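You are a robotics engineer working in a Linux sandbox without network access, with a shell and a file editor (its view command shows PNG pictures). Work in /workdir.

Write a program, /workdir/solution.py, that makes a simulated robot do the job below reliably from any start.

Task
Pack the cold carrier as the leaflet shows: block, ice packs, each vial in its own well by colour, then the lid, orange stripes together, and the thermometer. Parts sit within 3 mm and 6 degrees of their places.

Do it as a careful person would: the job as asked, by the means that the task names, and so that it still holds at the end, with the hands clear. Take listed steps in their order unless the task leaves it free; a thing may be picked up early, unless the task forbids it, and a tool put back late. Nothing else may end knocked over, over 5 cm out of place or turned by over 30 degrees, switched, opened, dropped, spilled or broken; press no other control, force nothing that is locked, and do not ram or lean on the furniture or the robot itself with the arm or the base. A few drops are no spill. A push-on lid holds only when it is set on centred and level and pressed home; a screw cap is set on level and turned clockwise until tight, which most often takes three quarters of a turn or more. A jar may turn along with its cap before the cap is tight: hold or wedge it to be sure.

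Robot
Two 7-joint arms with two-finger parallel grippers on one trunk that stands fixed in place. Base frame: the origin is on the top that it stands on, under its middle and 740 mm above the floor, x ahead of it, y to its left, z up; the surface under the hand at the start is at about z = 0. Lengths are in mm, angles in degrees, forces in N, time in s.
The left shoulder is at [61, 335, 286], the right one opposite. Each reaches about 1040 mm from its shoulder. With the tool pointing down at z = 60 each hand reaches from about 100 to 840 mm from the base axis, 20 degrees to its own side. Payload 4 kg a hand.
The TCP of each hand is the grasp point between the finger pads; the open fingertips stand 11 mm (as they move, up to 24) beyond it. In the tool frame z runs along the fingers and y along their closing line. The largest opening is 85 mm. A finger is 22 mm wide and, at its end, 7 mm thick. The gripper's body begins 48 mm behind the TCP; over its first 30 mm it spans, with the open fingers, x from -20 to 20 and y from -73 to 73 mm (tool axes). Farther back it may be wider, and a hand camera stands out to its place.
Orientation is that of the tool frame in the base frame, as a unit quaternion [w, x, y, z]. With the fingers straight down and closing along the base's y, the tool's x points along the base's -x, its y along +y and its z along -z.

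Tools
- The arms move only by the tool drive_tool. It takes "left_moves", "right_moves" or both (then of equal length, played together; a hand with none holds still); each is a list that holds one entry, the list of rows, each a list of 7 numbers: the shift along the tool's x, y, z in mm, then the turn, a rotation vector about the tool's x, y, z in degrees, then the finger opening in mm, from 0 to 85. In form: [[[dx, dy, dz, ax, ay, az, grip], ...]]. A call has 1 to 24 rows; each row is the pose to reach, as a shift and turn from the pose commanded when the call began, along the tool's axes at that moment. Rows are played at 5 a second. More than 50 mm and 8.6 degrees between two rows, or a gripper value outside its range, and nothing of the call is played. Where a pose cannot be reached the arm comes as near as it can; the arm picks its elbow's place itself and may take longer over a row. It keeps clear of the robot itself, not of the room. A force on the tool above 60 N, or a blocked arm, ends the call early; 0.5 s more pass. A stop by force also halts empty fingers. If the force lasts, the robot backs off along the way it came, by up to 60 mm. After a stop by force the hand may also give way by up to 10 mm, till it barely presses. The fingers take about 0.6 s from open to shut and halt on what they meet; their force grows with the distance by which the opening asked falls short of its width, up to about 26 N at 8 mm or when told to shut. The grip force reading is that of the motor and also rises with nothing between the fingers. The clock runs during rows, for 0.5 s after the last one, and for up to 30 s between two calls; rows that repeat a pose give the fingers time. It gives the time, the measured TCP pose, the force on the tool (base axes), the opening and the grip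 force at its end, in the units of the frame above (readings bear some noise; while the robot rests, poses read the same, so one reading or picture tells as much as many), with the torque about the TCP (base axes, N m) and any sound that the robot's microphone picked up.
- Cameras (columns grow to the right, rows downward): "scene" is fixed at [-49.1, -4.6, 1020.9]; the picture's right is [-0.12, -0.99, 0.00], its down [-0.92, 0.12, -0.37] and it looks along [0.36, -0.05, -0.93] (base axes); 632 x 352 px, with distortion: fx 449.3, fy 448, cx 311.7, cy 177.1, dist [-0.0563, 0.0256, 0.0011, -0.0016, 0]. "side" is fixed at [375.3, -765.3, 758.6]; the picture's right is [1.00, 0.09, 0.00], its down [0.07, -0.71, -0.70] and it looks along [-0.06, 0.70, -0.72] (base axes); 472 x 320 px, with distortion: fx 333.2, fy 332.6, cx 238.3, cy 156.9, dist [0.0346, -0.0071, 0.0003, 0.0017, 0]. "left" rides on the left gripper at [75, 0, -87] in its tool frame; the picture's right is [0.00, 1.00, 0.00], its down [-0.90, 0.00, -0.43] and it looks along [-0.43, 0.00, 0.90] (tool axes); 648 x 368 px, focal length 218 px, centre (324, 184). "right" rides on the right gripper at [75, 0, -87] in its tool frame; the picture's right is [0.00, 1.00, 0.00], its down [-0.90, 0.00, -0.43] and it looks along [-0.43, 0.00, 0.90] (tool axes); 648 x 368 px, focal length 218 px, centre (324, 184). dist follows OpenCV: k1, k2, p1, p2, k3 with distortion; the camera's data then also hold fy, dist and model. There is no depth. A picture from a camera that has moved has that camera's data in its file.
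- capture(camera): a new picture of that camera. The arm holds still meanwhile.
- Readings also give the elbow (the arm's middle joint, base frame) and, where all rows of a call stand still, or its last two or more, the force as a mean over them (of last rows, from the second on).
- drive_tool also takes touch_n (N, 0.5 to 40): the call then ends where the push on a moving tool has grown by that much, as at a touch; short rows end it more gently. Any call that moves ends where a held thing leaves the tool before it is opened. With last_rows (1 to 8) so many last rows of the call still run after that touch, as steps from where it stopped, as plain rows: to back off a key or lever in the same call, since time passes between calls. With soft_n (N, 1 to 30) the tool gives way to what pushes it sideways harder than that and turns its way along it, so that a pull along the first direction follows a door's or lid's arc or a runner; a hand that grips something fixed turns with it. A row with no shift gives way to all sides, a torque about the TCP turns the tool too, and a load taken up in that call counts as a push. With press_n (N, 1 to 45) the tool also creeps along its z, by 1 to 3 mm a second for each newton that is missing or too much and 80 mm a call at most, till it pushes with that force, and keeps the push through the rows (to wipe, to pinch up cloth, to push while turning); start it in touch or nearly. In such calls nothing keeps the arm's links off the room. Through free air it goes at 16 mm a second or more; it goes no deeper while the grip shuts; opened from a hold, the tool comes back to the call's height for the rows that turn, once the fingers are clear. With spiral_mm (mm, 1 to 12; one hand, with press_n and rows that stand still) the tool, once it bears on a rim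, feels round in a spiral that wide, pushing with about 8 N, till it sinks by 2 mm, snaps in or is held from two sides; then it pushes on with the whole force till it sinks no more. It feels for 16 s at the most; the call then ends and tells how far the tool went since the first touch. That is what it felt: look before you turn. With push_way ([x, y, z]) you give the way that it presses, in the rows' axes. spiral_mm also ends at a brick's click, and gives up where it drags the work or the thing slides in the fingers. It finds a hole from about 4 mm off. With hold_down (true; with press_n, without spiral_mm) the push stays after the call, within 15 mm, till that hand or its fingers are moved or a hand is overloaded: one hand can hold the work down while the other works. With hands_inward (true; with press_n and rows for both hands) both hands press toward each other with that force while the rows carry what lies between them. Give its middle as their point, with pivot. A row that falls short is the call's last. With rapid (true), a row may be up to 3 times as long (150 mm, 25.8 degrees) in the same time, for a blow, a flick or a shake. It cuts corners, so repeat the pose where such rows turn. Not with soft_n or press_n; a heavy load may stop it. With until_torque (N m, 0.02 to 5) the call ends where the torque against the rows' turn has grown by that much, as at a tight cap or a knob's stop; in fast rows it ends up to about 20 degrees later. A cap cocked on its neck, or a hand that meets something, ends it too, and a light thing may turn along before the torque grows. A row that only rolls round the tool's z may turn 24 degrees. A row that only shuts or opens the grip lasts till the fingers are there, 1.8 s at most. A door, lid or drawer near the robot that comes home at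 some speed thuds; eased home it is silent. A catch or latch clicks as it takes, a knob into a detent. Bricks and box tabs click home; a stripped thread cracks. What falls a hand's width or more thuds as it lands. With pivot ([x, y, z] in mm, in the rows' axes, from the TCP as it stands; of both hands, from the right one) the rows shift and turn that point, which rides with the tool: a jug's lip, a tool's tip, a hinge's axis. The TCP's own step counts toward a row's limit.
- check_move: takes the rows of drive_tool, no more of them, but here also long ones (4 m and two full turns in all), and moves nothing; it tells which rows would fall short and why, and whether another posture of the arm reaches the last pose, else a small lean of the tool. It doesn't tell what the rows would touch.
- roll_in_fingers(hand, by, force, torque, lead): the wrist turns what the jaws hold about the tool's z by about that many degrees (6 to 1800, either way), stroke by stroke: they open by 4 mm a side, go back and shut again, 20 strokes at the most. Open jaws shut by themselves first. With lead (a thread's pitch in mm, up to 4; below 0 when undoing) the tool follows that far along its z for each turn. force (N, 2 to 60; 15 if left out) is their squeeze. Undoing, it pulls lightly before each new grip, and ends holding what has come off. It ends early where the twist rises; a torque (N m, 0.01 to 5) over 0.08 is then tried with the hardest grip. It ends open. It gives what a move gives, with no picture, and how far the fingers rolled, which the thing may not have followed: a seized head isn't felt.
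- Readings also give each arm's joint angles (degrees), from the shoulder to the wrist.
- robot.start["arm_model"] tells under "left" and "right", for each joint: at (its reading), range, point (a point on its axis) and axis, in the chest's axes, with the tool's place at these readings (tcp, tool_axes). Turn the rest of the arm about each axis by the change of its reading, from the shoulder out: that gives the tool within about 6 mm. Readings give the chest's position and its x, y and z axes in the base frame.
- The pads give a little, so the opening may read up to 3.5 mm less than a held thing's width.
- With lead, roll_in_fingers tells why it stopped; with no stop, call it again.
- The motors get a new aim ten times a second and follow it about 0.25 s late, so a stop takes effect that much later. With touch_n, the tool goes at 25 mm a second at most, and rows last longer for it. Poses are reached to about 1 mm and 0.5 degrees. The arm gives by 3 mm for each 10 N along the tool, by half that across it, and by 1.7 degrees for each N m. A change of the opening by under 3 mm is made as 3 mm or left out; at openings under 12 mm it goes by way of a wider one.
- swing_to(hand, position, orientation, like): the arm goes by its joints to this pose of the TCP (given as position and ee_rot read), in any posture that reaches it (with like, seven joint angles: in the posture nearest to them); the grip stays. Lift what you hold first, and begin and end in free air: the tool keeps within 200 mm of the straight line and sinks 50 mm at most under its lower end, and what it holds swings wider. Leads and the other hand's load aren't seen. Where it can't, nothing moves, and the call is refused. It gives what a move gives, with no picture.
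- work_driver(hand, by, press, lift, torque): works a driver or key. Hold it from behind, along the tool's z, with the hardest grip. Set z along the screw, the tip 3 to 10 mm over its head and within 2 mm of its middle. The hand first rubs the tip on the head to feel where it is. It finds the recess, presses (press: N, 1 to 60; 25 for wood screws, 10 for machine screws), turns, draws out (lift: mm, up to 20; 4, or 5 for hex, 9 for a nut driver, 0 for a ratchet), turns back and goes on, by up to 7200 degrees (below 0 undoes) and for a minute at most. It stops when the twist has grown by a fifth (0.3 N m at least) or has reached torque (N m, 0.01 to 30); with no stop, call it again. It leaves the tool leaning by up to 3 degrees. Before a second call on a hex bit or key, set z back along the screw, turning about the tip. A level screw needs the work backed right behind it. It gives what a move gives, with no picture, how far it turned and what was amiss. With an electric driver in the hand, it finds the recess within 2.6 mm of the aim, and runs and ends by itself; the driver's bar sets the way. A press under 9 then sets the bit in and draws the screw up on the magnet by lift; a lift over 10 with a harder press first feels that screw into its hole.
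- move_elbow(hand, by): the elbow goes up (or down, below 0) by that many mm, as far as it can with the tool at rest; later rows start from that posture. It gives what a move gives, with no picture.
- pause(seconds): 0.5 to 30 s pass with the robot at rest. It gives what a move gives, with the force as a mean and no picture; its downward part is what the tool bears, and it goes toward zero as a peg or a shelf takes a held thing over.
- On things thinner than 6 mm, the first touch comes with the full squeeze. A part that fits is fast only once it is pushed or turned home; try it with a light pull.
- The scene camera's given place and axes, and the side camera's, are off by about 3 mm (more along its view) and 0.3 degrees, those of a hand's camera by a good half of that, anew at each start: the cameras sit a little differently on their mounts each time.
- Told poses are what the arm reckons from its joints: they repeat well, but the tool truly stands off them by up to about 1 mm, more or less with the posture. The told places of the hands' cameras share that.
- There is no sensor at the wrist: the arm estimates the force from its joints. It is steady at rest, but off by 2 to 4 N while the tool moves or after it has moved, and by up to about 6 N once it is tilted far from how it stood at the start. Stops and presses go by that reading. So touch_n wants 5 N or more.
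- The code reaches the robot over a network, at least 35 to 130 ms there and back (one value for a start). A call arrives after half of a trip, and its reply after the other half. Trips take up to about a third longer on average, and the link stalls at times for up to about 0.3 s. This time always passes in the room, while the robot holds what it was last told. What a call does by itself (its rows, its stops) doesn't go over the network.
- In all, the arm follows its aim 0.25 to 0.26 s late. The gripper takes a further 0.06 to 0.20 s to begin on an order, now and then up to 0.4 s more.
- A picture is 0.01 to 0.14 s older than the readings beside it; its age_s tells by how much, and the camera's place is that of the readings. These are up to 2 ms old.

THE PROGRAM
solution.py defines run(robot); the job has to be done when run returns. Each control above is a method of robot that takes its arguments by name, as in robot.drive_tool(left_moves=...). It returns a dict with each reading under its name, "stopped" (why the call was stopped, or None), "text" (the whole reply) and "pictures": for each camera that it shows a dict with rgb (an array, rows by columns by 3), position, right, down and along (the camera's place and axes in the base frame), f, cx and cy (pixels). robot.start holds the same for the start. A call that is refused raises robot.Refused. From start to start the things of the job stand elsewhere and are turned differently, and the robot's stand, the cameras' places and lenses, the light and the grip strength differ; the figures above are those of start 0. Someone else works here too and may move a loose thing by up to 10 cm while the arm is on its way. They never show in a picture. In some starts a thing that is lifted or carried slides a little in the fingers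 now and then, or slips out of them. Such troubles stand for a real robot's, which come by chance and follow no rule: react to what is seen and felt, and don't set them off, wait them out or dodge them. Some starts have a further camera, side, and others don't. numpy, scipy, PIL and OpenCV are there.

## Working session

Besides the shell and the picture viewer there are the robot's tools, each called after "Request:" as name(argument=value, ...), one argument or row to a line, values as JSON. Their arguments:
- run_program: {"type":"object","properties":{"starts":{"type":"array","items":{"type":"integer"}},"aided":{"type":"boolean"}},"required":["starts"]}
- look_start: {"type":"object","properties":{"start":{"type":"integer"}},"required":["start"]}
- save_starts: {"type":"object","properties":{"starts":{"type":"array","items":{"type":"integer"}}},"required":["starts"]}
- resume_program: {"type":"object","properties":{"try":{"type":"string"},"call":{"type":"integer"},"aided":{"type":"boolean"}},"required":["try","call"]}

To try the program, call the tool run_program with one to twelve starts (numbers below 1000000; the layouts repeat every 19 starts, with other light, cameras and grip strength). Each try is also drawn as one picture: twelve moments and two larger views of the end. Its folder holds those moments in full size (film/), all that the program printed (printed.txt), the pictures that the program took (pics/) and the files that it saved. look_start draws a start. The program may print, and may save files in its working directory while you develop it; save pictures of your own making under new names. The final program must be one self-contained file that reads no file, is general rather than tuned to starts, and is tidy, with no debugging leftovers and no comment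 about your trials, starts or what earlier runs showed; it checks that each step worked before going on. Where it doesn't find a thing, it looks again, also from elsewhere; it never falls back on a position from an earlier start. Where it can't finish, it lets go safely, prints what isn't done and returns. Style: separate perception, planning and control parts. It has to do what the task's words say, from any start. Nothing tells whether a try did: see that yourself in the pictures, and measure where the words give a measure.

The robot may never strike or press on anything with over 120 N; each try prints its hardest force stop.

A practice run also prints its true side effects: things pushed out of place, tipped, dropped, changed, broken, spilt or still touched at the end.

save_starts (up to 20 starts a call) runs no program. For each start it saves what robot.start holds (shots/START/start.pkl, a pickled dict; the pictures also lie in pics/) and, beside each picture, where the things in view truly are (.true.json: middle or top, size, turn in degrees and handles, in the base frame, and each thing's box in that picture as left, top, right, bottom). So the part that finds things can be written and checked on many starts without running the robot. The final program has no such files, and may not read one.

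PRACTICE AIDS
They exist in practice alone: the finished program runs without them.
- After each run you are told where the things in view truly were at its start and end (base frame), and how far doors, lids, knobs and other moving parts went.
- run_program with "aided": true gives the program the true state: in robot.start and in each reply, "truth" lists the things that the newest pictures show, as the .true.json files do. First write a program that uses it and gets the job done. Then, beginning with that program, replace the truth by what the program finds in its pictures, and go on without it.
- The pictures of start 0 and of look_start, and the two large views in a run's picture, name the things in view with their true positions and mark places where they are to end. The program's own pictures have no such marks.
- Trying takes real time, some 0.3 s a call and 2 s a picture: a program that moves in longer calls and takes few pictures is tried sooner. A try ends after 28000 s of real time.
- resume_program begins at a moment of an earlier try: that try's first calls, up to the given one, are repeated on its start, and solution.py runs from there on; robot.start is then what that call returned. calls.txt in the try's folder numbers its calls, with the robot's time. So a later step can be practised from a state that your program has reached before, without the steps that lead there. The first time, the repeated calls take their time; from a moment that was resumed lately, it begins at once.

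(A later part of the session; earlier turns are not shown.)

```bash
cd /workdir; cat src/e_planning.py
```

```text
# ======================================================================================
# Planning
# ======================================================================================

SHOULDERS = {"left": np.array([58, 333, 286]), "right": np.array([58, -333, 286])}
UPPER_ARM, FOREARM, HAND_LENGTH = 420.8, 314.4, 309.5
DOWN = np.diag([-1.0, 1, -1, 1])
ROW_SHIFT, ROW_TURN = 44, 7.5
TRAVEL_MARGIN, TRAVEL_HEIGHT = 10, 95
DEAD_END = 900  # the cost of a stop from which no way is known to lead on
# By how much the fingers may open beyond a thing's width: (cost, gap).
PICK_GAPS, RELEASE_GAPS = ((0, 22), (6, 15), (16, 10)), ((0, 14), (4, 9))
PUSHER, RUN_UP = 12, 7  # half the fingers' width, and the gap at which they begin a push
PUSH_LENGTHS = (18, 30, 45, 60, 90, 120, 150, 180)
STAND = Thing("stand", Shape(
    [cylinder(100, 0, 125), cylinder(76, 0, 800), Prism(90, 60, 0, 60, 130, x=40)]
    + [cylinder(104, 0, 340, 60, y) for y in (-330, 330)]), np.eye(4))
WALL = Shape([Prism(40, 1600, 0, 0, 500, x=20)])
IDLE_HAND = Shape([cylinder(220, -20, 360)])
IDLE_UPPER_ARM = Shape([cylinder(140, -286, 420)])


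def tool_pose(point, yaw=180, lean=0):
    """The tool pointing down at a point, with its camera on the far side unless turned."""
    return shift(*point) @ turn(z=yaw) @ DOWN @ turn(y=lean)


def raised(pose, by):
    return shift(z=by) @ pose


def glide(start, goal, long_way=False, spacing=ROW_SHIFT):
    """Poses along the straight line to the goal, turning about the vertical either way round."""
    def lean_and_yaw(pose):
        axis = np.cross([0, 0, -1], pose[:3, 2])
        lean = unit(axis) * np.degrees(np.arctan2(norm(axis), -pose[2, 2]))
        return np.append(lean, heading((turn(*-lean) @ pose @ DOWN)[:, 0]))

    first, way = lean_and_yaw(start), goal[:3, 3] - start[:3, 3]
    change = lean_and_yaw(goal) - first
    change[3] = wrap(change[3]) - long_way * np.copysign(360, wrap(change[3]))
    turning = norm(change[:3]) + abs(change[3])
    count = int(np.ceil(max(norm(way) / spacing, turning / ROW_TURN, 1)))
    return [shift(*(start[:3, 3] + part * way)) @ turn(*(first + part * change)[:3])
            @ turn(z=first[3] + part * change[3]) @ DOWN
            for part in np.arange(1, count + 1) / count]


def posture(hand, poses):
    """With the elbow up: the wrist's distance from the shoulder, its bend, which is negative if
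    it is backward, and its roll, which has its limits at 0 and 360."""
    span = poses[..., :3, 3] - HAND_LENGTH * poses[..., :3, 2] - SHOULDERS[hand]
    distance, outward = norm(span, axis=-1, keepdims=True), unit(span)
    along = (UPPER_ARM ** 2 - FOREARM ** 2 + distance ** 2) / (2 * distance)
    upward = unit([0, 0, 1] - outward * outward[..., 2:])
    elbow = along * outward + np.sqrt(np.maximum(UPPER_ARM ** 2 - along ** 2, 0)) * upward
    forearm = unit(elbow - span)
    outer = unit(np.cross(np.cross(outward, upward), -forearm))
    x, y, z = np.moveaxis(np.einsum("...ij,...i->...j", poses[..., :3, :3], forearm), -1, 0)
    bend, roll = np.degrees([np.arccos(np.clip(-z, -1, 1)), np.arctan2(y, x)])
    backward = np.sum(poses[..., :3, 2] * outer, axis=-1) > 0.4 * np.hypot(x, y)
    return distance[..., 0], np.where(backward, -bend, bend), roll % 360


def sweep(hand, start, goal, height):
    """Poses from start to goal that straighten the hand and carry it round the shoulder."""
    def bearing_radius_roll(pose):
        wrist = (pose[:3, 3] - HAND_LENGTH * pose[:3, 2] - SHOULDERS[hand])[:2]
        return np.clip([heading(wrist), norm(wrist), posture(hand, pose)[2]],
                       [-180, 290, 25], [180, 560, 335])

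    stations = [tool_pose((*carry(turn(z=bearing), np.array([radius, 0, 0]))[:2]
                           + SHOULDERS[hand][:2], height), bearing + roll)
                for bearing, radius, roll
                in np.linspace(bearing_radius_roll(start), bearing_radius_roll(goal), 5)]
    return [pose for first, last in itertools.pairwise([start, *stations, goal])
            for pose in glide(first, last)]


def strain(hand, poses):
    """How awkward each pose is for the arm; infinite where it is out of reach."""
    distance, bend, roll = posture(hand, poses)
    lean = np.degrees(np.arccos(np.clip(-poses[..., 2, 2], -1, 1)))
    twist = np.abs(roll - 180)
    across = -np.sign(SHOULDERS[hand][1]) * poses[..., 1, 3]
    cost = (lean + 0.05 * twist + 0.08 * np.maximum(across, 0) + np.maximum(twist - 125, 0)
            + 0.5 * (np.maximum(290 - distance, 0) + np.maximum(distance - 660, 0))
            + np.maximum(bend - 100, 0) + 2 * np.clip(30 - bend, 0, 35))
    within = (distance > 255) & (distance < 715) & (bend < 112) & (twist < 158) & (lean < 65)
    return np.where(within, cost, np.inf)


def can_pass(hand, path):
    """Whether the wrist stays in reach and off the limit of its roll along a path."""
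    distance, bend, roll = posture(hand, np.array(path))
    return (248 < distance.min() and distance.max() < 725 and bend.max() < 115
            and np.abs(np.diff(roll)).max(initial=0) < 90)


@functools.lru_cache
def hand_balls(opening):
    """Balls in the tool frame that cover the hand, with more margin away from the fingertips."""
    points = []
    for piece in finger_pieces(opening):
        rim = piece[len(piece) // 2:]
        for first, last in zip(rim, np.roll(rim, 1, axis=0)):
            count = int(norm(last - first) / (4 if len(rim) == 4 else 8)) + 1
            edge = np.linspace(first, last, count, endpoint=False)
            points += [edge * [across, 1, 1] for across in np.linspace(-1, 1, 5)]
    points = np.vstack(points)
    body = np.array([(0, 0, z, 56) for z in range(-115, -330, -35)]
                    + [(82, 0, -98, 36), (62, 0, -140, 42)])
    return (np.vstack([points, body[:, :3]]),
            np.append(0.3 + 0.06 * (fingertip(opening) - points[:, 2]), body[:, 3]))


def swept_balls(poses, opening, load):
    """The middles and radii of balls that cover the hand and its load at all the poses."""
    points, radii = hand_balls(round(opening))
    if load:
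        points = np.vstack([points, carry(load.pose, load.shape.skin)])
        radii = np.append(radii, np.zeros(len(load.shape.skin)))
    return carry(np.array(poses), points).reshape(-1, 3), np.tile(radii, len(poses))


def headroom(poses, opening, load=None):
    """The least height of the hand, with its load, above the table."""
    points, radii = swept_balls(poses, opening, load)
    return (points[:, 2] - radii).min()


def clearance(poses, opening, obstacles, load=None):
    """The least gap between the hand, with its load, and the table or an obstacle."""
    points, radii = swept_balls(poses, opening, load)
    gap = (points[:, 2] - radii).min()
    for thing in obstacles:
        near = np.flatnonzero(norm(points - thing.middle, axis=1) - radii < thing.shape.reach + 25)
        if len(near):
            own = carry(inv(thing.pose), points[near])
            for solid in thing.shape.solids:
                gap = min(gap, (solid.distance(own) - radii[near]).min())
    return gap


@dataclass(eq=False)
class Grasp:
    pose: np.ndarray  # of the tool, in the thing's frame
    width: float
    cost: float
    askew: np.ndarray = None  # the tool's pose before the closing fingers have turned the thing
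    slack: float = 0.0        # by how much the grip is wider if they don't turn it

    @property
    def approach(self):
        return self.pose if self.askew is None else self.askew

    def skewed(self, axis, angle):
        """The grasp, approached with a turn about an axis through the pinch."""
        pinch = carry(self.pose, np.array([0, 0, fingertip(self.width) - 4]))
        askew = shift(*pinch) @ turn(*angle * axis) @ shift(*-pinch) @ self.pose
        cost = self.cost + abs(angle) * max(2, self.width / 8)
        slack = 22 * np.sin(np.radians(abs(angle))) + self.width / np.cos(np.radians(angle))
        return Grasp(self.pose, self.width, cost, askew, slack - self.width)


def pinches(frame, width, leans, beyond, aside=0.0, cost=0.0):
    """Grasps that close along the frame's y and lean about it.

    The frame's origin comes to lie that far behind the fingertips and aside of their middle.
    """
    return [Grasp(frame @ DOWN @ turn(y=side * lean)
                  @ shift(-side * aside, 0, beyond - fingertip(width)) @ turn(z=flip), width, cost)
            for lean in leans for side in ((1, -1) if lean else (1,)) for flip in (0, 180)]


@functools.lru_cache
def grasps_of(shape):
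    """All the ways to take a shape. The dear ones are for a thing that has fallen over, or leave
    the camera looking at a round thing end on, which hides how it leans in the fingers."""
    across, lengthwise, sideways = turn(z=90), turn(x=90), turn(y=90)
    if shape is LID:
        sets = [(shift(z=85), 16, (0,), 12), (shift(z=85), 16, (10, 20, 30), 9)]
    elif shape is BLOCK:
        sets = [(shift(z=38), 54, (0,), 8.5), (shift(z=38), 54, (10, 20), 6),
                (shift(36, 0, 30), 54, (45, 90, 135), 8, 0, 60),
                (shift(36, 0, 12), 54, (45, 135), 8, 0, 60), (shift(z=4), 54, (180,), 6, 0, 60),
                *[(shift(0, 16 * side, 21) @ turn(x=-90 * side), 42, (0, 25, 45), 9, 0, 60)
                  for side in (-1, 1)]]
    elif shape is ICE_PACK:
        sets = [(shift(z=58) @ across, 18, (0,), 6.5), (shift(z=58) @ across, 18, (10, 20), 5),
                (shift(z=58) @ across, 18, (20, 30), 2, 0, 5),
                (shift(0, 19, 59) @ across, 18, (45,), 3, 0, 20),
                (shift(0, 20, 33) @ across, 18, (90,), 6, 0, 30),
                (shift(z=54), 56, (0, 15, 30), 10, 0, 25),
                (shift(z=56), 56, (35, 45, 55), 5, 5.5, 25),
                (shift(z=33) @ sideways, 56, (0,), 5, 0, 30),
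                (shift(z=33) @ lengthwise @ sideways, 66, (0,), 5, 0, 40)]
    elif shape is THERMOMETER:
        sets = [(shift(z=43), 32, (0,), 6.5), (shift(z=43), 32, (10,), 5),
                (shift(z=44), 32, (20, 35, 45, 55), 3.2, -3.5),
                (shift(z=39.2), 32, (125, 135, 145), 3.2, 3.5),
                (shift(z=41), 32, (180,), 3.5, 0, 40),
                (shift(10.5, 0, 41.7) @ sideways @ across, 12.5, (0,), 5.5, 0, 30)]
    else:
        sets = [(shift(z=42), 13, (0, 10), 9), (shift(z=43), 13, (20, 30), 7),
                (shift(z=44), 13, (40, 50), 4, 0, 5),
                (shift(z=44.5), 13, (35, 45, 55), 3.7, 7.3, 10),
                (shift(z=8), 13, (135,), 4, 0, 10), (shift(z=25), 13, (90,), 5, 0, 20),
                (shift(z=44), 13, (90,), 4.5, 0, 30), (shift(z=5), 13, (90,), 4.5, 0, 30),
                *[(shift(z=z), 13, (90 + 45 * side,), 3.7, -7.3 * side, 45)
                  for z in (12, 25, 38) for side in (-1, 1)],
                *[(shift(z=25) @ lengthwise, 50, (0,), 4.5, aside, 40 + abs(aside))
                  for aside in (-7, 0, 7)],
                *[(shift(z=25) @ lengthwise, 50, (lean,), beyond, aside, 55)
                  for lean, beyond in ((7.5, 3), (15, 1.6)) for aside in (-3.5, -7)]]
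    found = {}
    for turned, grasp in itertools.product(symmetries(shape), sum((pinches(*s) for s in sets), [])):
        pose = turned @ grasp.pose
        end_on = shape.round and abs(unit((pose @ CAMERA_MOUNT)[:3, 3] - shape.middle)[2]) > 0.88
        found.setdefault(pose_key(pose), Grasp(pose, grasp.width, grasp.cost + 30 * end_on))
    return list(found.values())


def pose_key(pose):
    return (np.round(pose, 2) + 0.0).tobytes()


def resting_poses(shape, tilts, places):
    """Poses in which a shape rests at one of the places with one of the tilts, facing 8 ways."""
    poses = stances(shape, tilts, 2 * np.pi * shape.reach / (1.5 * 7.9))
    return [shift(*place) @ pose for place in places for pose in poses]


@dataclass
class Transfer:
    """A way to bring a thing to a target with one grasp, or with none by pushing it."""
    cost: float
    hand: str
    grasp: Grasp
    pick: np.ndarray
    opening: float
    place: np.ndarray
    release: float


class Planner:
    """Chooses grasps, viewpoints and routes that keep clear of what the scene holds."""

    def __init__(self, scene):
        self.scene = scene
        self.failures = []    # (hand, tool pose) of what has gone wrong before
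        self.dazzled = set()  # the hands whose cameras are overexposed

    def obstacles(self, hand, *left_out):
        idle = "left" if hand == "right" else "right"
        return self.scene.known(*left_out) + [
            STAND, Thing("wall", WALL, shift(self.scene.wall())),
            Thing("idle hand", IDLE_HAND, shift(*parking(idle)[:3, 3])),
            Thing("idle upper arm", IDLE_UPPER_ARM, shift(*SHOULDERS[idle]))]

    def routes(self, hand, start, goal, opening, load=None):
        """Paths that rise, cross and sink to the goal: straight across, the lowest first, and
        then round the shoulder."""
        obstacles = self.obstacles(hand)
        far = norm(goal[:2, 3] - start[:2, 3]) > 130 or apart(start, goal)[1] > 40

        def crossings():
            for extra in (0, 20, 45, 80, 130):
                height = max(start[2, 3], goal[2, 3]) + extra
                first, last = (raised(pose, height - pose[2, 3]) for pose in (start, goal))
                for long_way in (False, True):
                    crossing = glide(first, last, long_way)
                    if not far or headroom([first] + crossing, opening, load) >= TRAVEL_HEIGHT:
                        yield first, crossing
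            for extra, height in itertools.product((45, 0, 90), (230, 310)):
                first, last = (raised(pose, extra * (pose[2, 3] < 250)) for pose in (start, goal))
                yield first, sweep(hand, first, last, height)

        for first, crossing in crossings():
            rise = glide(start, first) + [first] if first[2, 3] > start[2, 3] + 5 else []
            last = crossing[-1]
            sink = [last, last] + glide(last, goal) if last[2, 3] > goal[2, 3] + 5 else [goal]
            path = rise + crossing[:-1] + sink
            if (can_pass(hand, [start] + path)
                    and clearance([first] + crossing, opening, obstacles, load) >= TRAVEL_MARGIN):
                yield path

    def side_steps(self, hand, start, goal, opening, load=None):
        """Short paths out of a tight corner, those that lead toward the goal first."""
        obstacles = self.obstacles(hand)
        margin = min(TRAVEL_MARGIN, clearance([start], opening, obstacles, load))
        ways = [unit(way) for way in spots((-1, 0, 1), (-1, 0, 1), (0, 1)) if way.any()]
        for way in sorted(ways, key=lambda way: way @ (start - goal)[:3, 3]):
            path = glide(start, shift(*70 * way) @ start, spacing=18)
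            if can_pass(hand, path) and clearance(path, opening, obstacles, load) >= margin:
                yield path

    def in_the_clear(self, hand, pose, opening, load=None):
        """The pose, raised as little as it takes to be clear of everything; None if it can't be."""
        obstacles = self.obstacles(hand)
        for extra in (0, 15, 30, 50, 75, 105):
            higher = raised(pose, extra)
            if (can_pass(hand, [higher]) and 12 < posture(hand, higher)[2] < 348
                    and clearance([higher], opening, obstacles, load) >= TRAVEL_MARGIN + 3):
                return higher
        return None

    def beside(self, hand, pose, spread, opening, load=None):
        """Viewpoints to the sides of a pose, the most useful first."""
        sideways = unit(pose[:3, 1] * [1, 1, 0])
        options = []
        for side, (cost, across, along) in itertools.product(
                (1, -1), ((0, spread, 0), (90, spread, 60), (90, spread, -60), (180, 0, spread))):
            place = pose[:3, 3] + side * (across * sideways + along * np.cross([0, 0, 1], sideways))
            for twist in (0, 20, -20, 40, -40):
                moved = shift(*place) @ turn(z=twist) @ shift(*-pose[:3, 3]) @ pose
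                moved = self.in_the_clear(hand, moved, opening, load)
                if moved is not None and abs(posture(hand, moved)[2] - posture(hand, pose)[2]) < 90:
                    effort = abs(twist) + moved[2, 3] + min(strain(hand, moved), 100)
                    options.append((cost + effort, moved))
                    break
        return [moved for _, moved in sorted(options, key=lambda option: option[0])]

    def viewpoint(self, hand, point, distance, like=DOWN @ turn(z=180)):
        """A handy pose of the open hand that looks at a point from a distance, turned much like
        another pose; None if there is none."""
        poses = np.array([tool_pose(point, yaw, lean) @ shift(z=-distance)
                          for yaw in range(0, 360, 30) for lean in (0, -20, 20, -35, 35)])
        costs = strain(hand, poses) + 30 * (1 - poses[:, :2, 0] @ unit(like[:2, 0]))
        for index in np.argsort(costs)[:20]:
            pose = self.in_the_clear(hand, poses[index], 85) if costs[index] < np.inf else None
            if pose is not None:
                return pose
        return None

    def _setbacks(self, hand, pose):
        """The cost of a pose for being like those at which something has gone wrong."""
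        return sum(max(0, 40 - max(apart(pose, failed)))
                   for tried, failed in self.failures if tried == hand)

    def _finger_room(self, hand, pose, width, gaps, obstacles):
        """The cost of the tightness round a pose, and how far the fingers may open there."""
        column = [raised(pose, height) for height in (0, 7, 16, 30, 50)]
        if not can_pass(hand, column):
            return np.inf, width
        shut = headroom([pose], width)
        shut = shut if shut <= -1 else clearance([pose], width, obstacles[1:])
        best = np.inf, width
        for narrowness, gap in gaps if shut > -1 else ():
            spare = min(shut, clearance(column, width + gap, obstacles))
            if spare > -1:
                cost = narrowness + 4 * max(0, 4 - spare) + 30 * max(0, -spare)
                best = min(best, (cost, width + gap))
            if spare >= min(shut, 4):
                break
        if best[0] < np.inf and self.in_the_clear(hand, raised(pose, 25), best[1]) is None:
            return np.inf, width
        return best[0] + self._setbacks(hand, pose), best[1]

    def transfers(self, tools, thing, targets, grasps=None):
        """Ways to bring a thing to one of the (pose, cost) targets, the best first.

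        tools gives the present pose of each hand that may do it. A thing without a pose is in
        the hand already.
        """
        held, grasps = thing.pose is None, grasps or grasps_of(thing.shape)
        approaches = np.array([grasp.approach for grasp in grasps])
        places = np.array([pose for pose, _ in targets])[:, None] @ [grasp.pose for grasp in grasps]
        fixed = np.add.outer([cost for _, cost in targets], [grasp.cost for grasp in grasps])
        hands, costs, picks = list(tools), [], {}
        for hand in hands:
            picks[hand] = tools[hand][None] if held else thing.pose @ approaches
            now, then, last = (posture(hand, at)[2] for at in (tools[hand], picks[hand], places))
            costs.append(fixed + (0 if held else strain(hand, picks[hand])) + strain(hand, places)
                         + 0.06 * np.abs(then - now) + (0.3 if held else 0.03) * np.abs(last - then)
                         + 100 * (hand in self.dazzled))
        costs, rooms, ready = np.array(costs), {}, []

        def room(hand, pose, grasp, thing_pose, gaps):
            key = hand, pose_key(pose), gaps
            if key not in rooms:
                obstacles = [Thing(thing.name, thing.shape, thing_pose),
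                             *self.obstacles(hand, thing)]
                rooms[key] = self._finger_room(hand, pose, grasp.width, gaps, obstacles)
            return rooms[key]

        for flat in np.argsort(costs, axis=None)[:np.isfinite(costs).sum()]:
            while ready and ready[0][0] <= costs.flat[flat]:
                yield heapq.heappop(ready)[2]
            which, target, index = np.unravel_index(flat, costs.shape)
            hand, grasp, place = hands[which], grasps[index], places[target, index]
            pick = picks[hand][index]
            tight, opening = (0, 0) if held else room(hand, pick, grasp, thing.pose, PICK_GAPS)
            if tight < np.inf:
                cramped, release = room(hand, place, grasp, targets[target][0], RELEASE_GAPS)
                cost = costs.flat[flat] + tight + cramped
                if cost < np.inf:
                    transfer = Transfer(cost, hand, grasp, pick, opening, place, release)
                    heapq.heappush(ready, (cost, flat, transfer))
        while ready:
            yield heapq.heappop(ready)[2]

    def free_spots(self, thing, near, hands):
        """Flat, empty places, well apart, where the hands can set a thing down; the handiest first.

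        Beyond the left board the table is not known to be free; beyond the right one it soon ends.
        """
        boards = [other.middle[1] for other in self.scene.known()
                  if other.shape in (BOARD, VIAL_BOARD)]
        left, right = max(boards + [160]) + 140, min(boards + [-100]) - 250
        places = spots(range(220, 521, 20), range(-500, 501, 20), [0])
        spans = np.array([norm((places - SHOULDERS[hand])[:, :2], axis=1) for hand in hands])
        places = places[((spans > 240) & (spans < 640)).any(axis=0)]
        places[:, 2] = self.scene.ground(places, thing)
        reach = thing.shape.reach
        room = np.minimum(np.minimum(left - places[:, 1], places[:, 1] - right), reach + 70)
        for offset in spots((-1, 0, 1), (-1, 0, 1), [0]):
            near_by, beyond = (self.scene.ground(places + offset * distance, thing)
                               for distance in (min(reach + 15, 75), reach + 15))
            room[(np.abs(near_by - places[:, 2]) > 5) | (beyond > places[:, 2] + 5)] = 0
        for hole in self.scene.holes:
            room = np.minimum(room, 2 * norm(places[:, :2] - hole[:2], axis=1))
        for other in self.obstacles("left", thing):
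            own = carry(inv(other.pose), places + [0, 0, 10])
            for solid in other.shape.solids:
                if solid is not BOARD.solids[0]:
                    room = np.minimum(room, solid.distance(own))
        room[places[:, 2] > BOARD_TOP + 5] = 0
        way, off_middle = norm((places - near)[:, :2], axis=1), np.abs(places[:, 0] - 380)
        merit = room - 0.05 * way - 0.1 * off_middle
        chosen = []
        for index in np.argsort(-merit):
            if (not chosen or room[index] > reach + 8) and all(
                    norm(places[index] - place) > 110 for place in chosen):
                chosen.append(places[index])
        return chosen[:5]

    def ways_out(self, hand, tool, load, width):
        """Ways to set a load down at a free spot: flat if it can be, else as it hangs."""
        thing, grasp = self.scene.things[load.name], Grasp(inv(load.pose), width, 0)
        free = self.free_spots(thing, tool[:3, 3], [hand])
        rests = [(rest @ turned, 0) for rest in resting_poses(thing.shape, thing.shape.steady, free)
                 for turned in symmetries(thing.shape)]
        yield from itertools.islice(self.transfers({hand: tool}, thing, rests, [grasp]), 0, 12, 4)
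        for spot, yaw in itertools.product(free, (180, 90, -90)):
            place = tool_pose(spot, yaw)
            place = raised(place, spot[2] - headroom([place], width, load))
            if strain(hand, place) < np.inf:
                yield Transfer(0, hand, grasp, tool, width, place, width + 20)

    def open_grasps(self, hands, thing, *left_out):
        """The grasps for which there is room, with those that come askew of a fallen thing."""
        obstacles = {hand: [thing] + self.obstacles(hand, thing, *left_out) for hand in hands}
        angles = (0, 12, -12, 24, -24) if tilt(thing.pose) > 45 else (0,)
        grasps = [grasp.skewed(thing.pose[2, :3], angle) for grasp in grasps_of(thing.shape)
                  if thing.pose[2] @ grasp.pose[:, 2] < -0.4
                  for angle in (angles if grasp.width < 16 else angles[:3])]
        return [grasp for grasp in grasps if any(
            self._finger_room(hand, thing.pose @ grasp.approach, grasp.width, PICK_GAPS,
                              obstacles[hand])[0] < np.inf for hand in hands)]

    def blockers(self, hands, thing):
        """The fewest vials that have to go from round a thing to leave room to take it."""
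        near = [other for other in self.scene.known(thing) if other.shape in VIALS.values()
                and norm(other.middle - thing.middle) < thing.shape.reach + 30]
        near.sort(key=lambda other: norm(other.middle - thing.middle))
        if not near or self.open_grasps(hands, thing):
            return ()
        groups = [*itertools.combinations(near, 1), *itertools.combinations(near, 2), near]
        return next((group for group in groups if self.open_grasps(hands, thing, *group)), ())

    def detours(self, tools, thing, targets):
        """Ways to lay a thing down afresh at a free spot, if possible so that the next grasp can
        bring it to a target, or else into a better stance."""
        grasps, stops = self.open_grasps(tools, thing), []
        if not grasps:
            return iter(())
        free, before = self.free_spots(thing, thing.middle, tools), thing.pose
        for rank, tilts in enumerate(thing.shape.steady):
            goals = targets + [(pose, cost + 100) for pose, cost in stops if cost < DEAD_END]
            for rest in resting_poses(thing.shape, [tilts], free):
                thing.pose = rest
                onward = next(self.transfers(tools, thing, goals), None)
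                stops += [(rest @ turned, onward.cost if onward else DEAD_END + 200 * rank)
                          for turned in symmetries(thing.shape)]
        thing.pose = before
        return self.transfers(tools, thing, stops, grasps)

    def _strokes(self, hands, thing, way, distance):
        """The strokes of the shut fingers that push a thing along a way and meet nothing else."""
        rear = ((thing.middle - carry(thing.pose, thing.shape.skin)) @ way).max()
        point = thing.middle - (rear + PUSHER + RUN_UP) * way + [0, 0, fingertip(0) - 3]
        for hand, yaw in itertools.product(hands, (0, 180, 90, -90)):
            start, obstacles = tool_pose(point, heading(way) + yaw), self.obstacles(hand, thing)
            touch, end = (shift(*(RUN_UP + length) * way) @ start for length in (0, distance))
            column = [raised(start, height) for height in (0, 10, 25, 50)]
            stroke = glide(touch, end, spacing=10)
            load = Thing(thing.name, thing.shape, inv(touch) @ thing.pose)
            cost = strain(hand, np.array([start, end])).sum() + self._setbacks(hand, start)
            if (cost < np.inf and clearance(column, 0, [thing]) > 1
                    and clearance(column + stroke, 0, obstacles) > 1
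                    and self.in_the_clear(hand, raised(start, 25), 0) is not None
                    and clearance(stroke, 0, obstacles, load)
                    > min(0, clearance([touch], 0, obstacles, load)) - 3):
                yield Transfer(cost + yaw % 180, hand, None, start, 60, end, 0)

    def pushes(self, hands, thing):
        """Ways to push a cornered thing to where there is room to take it; short and square ones
        first."""
        before = thing.pose
        square = heading(before[:, np.abs(before[2, :3]).argmin()])
        for distance, angle in sorted(itertools.product(PUSH_LENGTHS, range(0, 360, 15)),
                                      key=lambda push: push[0] + 2 * abs(wrap(4 * push[1]) / 4)):
            way = turn(z=square + angle)[:3, 0]
            strokes = list(self._strokes(hands, thing, way, distance))
            thing.pose = shift(*distance * way) @ before
            helps = strokes and self.open_grasps(hands, thing)
            thing.pose = before
            if helps:
                yield min(strokes, key=lambda stroke: stroke.cost)


def parking(hand):
    return tool_pose((330, np.copysign(560, SHOULDERS[hand][1]), 320))
```

```bash
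cd /workdir; cut -c1-170 runs/056_start355068/calls.txt | sed -n 1,260p | awk 'NR<=130'; ls runs/056_start355068/pics | grep png | tr '\n' ' '
```

```text
1 0.1 s check_move
2 5.3 s drive_tool
3 6.7 s drive_tool
4 6.8 s check_move
5 12.0 s drive_tool
6 13.6 s drive_tool
7 16.3 s swing_to
8 16.4 s check_move
9 18.4 s drive_tool
10 18.5 s capture
11 18.6 s check_move
12 20.8 s drive_tool
13 20.9 s capture
14 21.0 s check_move
15 22.8 s drive_tool
16 22.9 s capture
17 23.0 s check_move
18 24.8 s drive_tool
19 24.9 s capture
20 25.0 s check_move
21 26.8 s drive_tool
22 26.9 s capture
23 27.0 s check_move
24 28.8 s drive_tool
25 28.9 s capture
26 30.0 s check_move
27 31.6 s drive_tool
28 31.7 s check_move
29 34.1 s drive_tool
30 35.2 s swing_to
31 35.3 s check_move
32 37.1 s drive_tool
33 37.2 s capture
34 37.3 s check_move
35 39.3 s drive_tool
36 39.4 s capture
37 39.5 s check_move
38 41.5 s drive_tool
39 41.6 s capture
40 41.7 s check_move
41 43.5 s drive_tool
42 43.6 s capture
43 43.7 s check_move
44 45.5 s drive_tool
45 45.6 s capture
46 45.7 s check_move
47 47.5 s drive_tool
48 47.6 s capture
49 77.7 s check_move
50 79.4 s drive_tool
51 79.6 s check_move
52 84.0 s drive_tool
53 84.1 s capture
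54 84.2 s check_move
55 85.5 s drive_tool
56 85.5 s capture
57 87.2 s check_move
58 88.6 s drive_tool
59 90.4 s drive_tool
60 92.0 s drive_tool
61 93.7 s drive_tool
62 93.9 s check_move
63 96.5 s drive_tool
64 97.9 s drive_tool
65 98.0 s check_move
66 103.0 s drive_tool
67 103.1 s capture
68 103.3 s check_move
69 104.7 s drive_tool
70 104.8 s capture
71 105.0 s check_move
72 106.6 s drive_tool
73 106.7 s capture
74 106.8 s check_move
75 108.2 s drive_tool
76 108.3 s capture
77 117.3 s check_move
78 119.9 s drive_tool
79 120.0 s capture
80 120.2 s check_move
81 121.4 s drive_tool
82 121.5 s capture
83 123.3 s check_move
84 126.1 s drive_tool
85 127.9 s drive_tool
86 129.7 s drive_tool
87 131.4 s drive_tool
88 131.6 s check_move
89 134.2 s drive_tool
90 134.4 s capture
91 134.6 s check_move
92 136.6 s drive_tool
93 138.0 s drive_tool
94 138.1 s check_move
95 142.5 s drive_tool
96 142.6 s check_move
97 147.2 s drive_tool
98 147.3 s capture
99 147.5 s check_move
100 148.9 s drive_tool
101 149.0 s capture
102 149.2 s check_move
103 150.8 s drive_tool
104 150.9 s capture
105 151.0 s check_move
106 152.4 s drive_tool
107 152.5 s capture
108 159.6 s check_move
109 163.6 s drive_tool
110 163.7 s check_move
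111 165.3 s drive_tool
112 165.4 s capture
113 165.5 s check_move
114 167.5 s drive_tool
115 167.6 s capture
116 167.7 s check_move
117 169.7 s drive_tool
118 169.8 s capture
119 170.0 s check_move
120 171.8 s drive_tool
121 171.9 s capture
122 172.1 s check_move
123 174.1 s drive_tool
124 174.2 s capture
125 174.3 s check_move
126 176.1 s drive_tool
127 176.2 s capture
128 176.4 s check_move
129 180.1 s drive_tool
130 180.2 s check_move
000_left.png 000_right.png 000_scene.png 000_side.png 013_right.png 016_right.png 019_right.png 023_right.png 026_right.png 029_right.png 039_left.png 042_left.png 046_left.png 049_left.png 052_left.png 056_left.png 063_right.png 066_right.png 080_right.png 083_right.png 086_right.png 089_right.png 093_right.png 096_right.png 106_right.png 115_left.png 118_left.png 122_left.png 125_left.png 131_right.png 134_right.png 138_right.png 141_right.png 144_right.png 147_right.png 153_left.png 156_left.png 159_left.png 163_left.png 166_left.png 169_left.png 175_right.png 178_right.png 181_right.png 184_right.png 188_right.png 191_right.png 194_right.png 197_right.png 200_right.png 204_right.png 207_right.png 210_right.png 213_right.png 216_right.png 219_right.png 222_right.png 228_left.png 231_left.png 234_left.png 237_left.png 240_left.png 243_left.png 247_left.png 250_left.png 253_left.png 
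```

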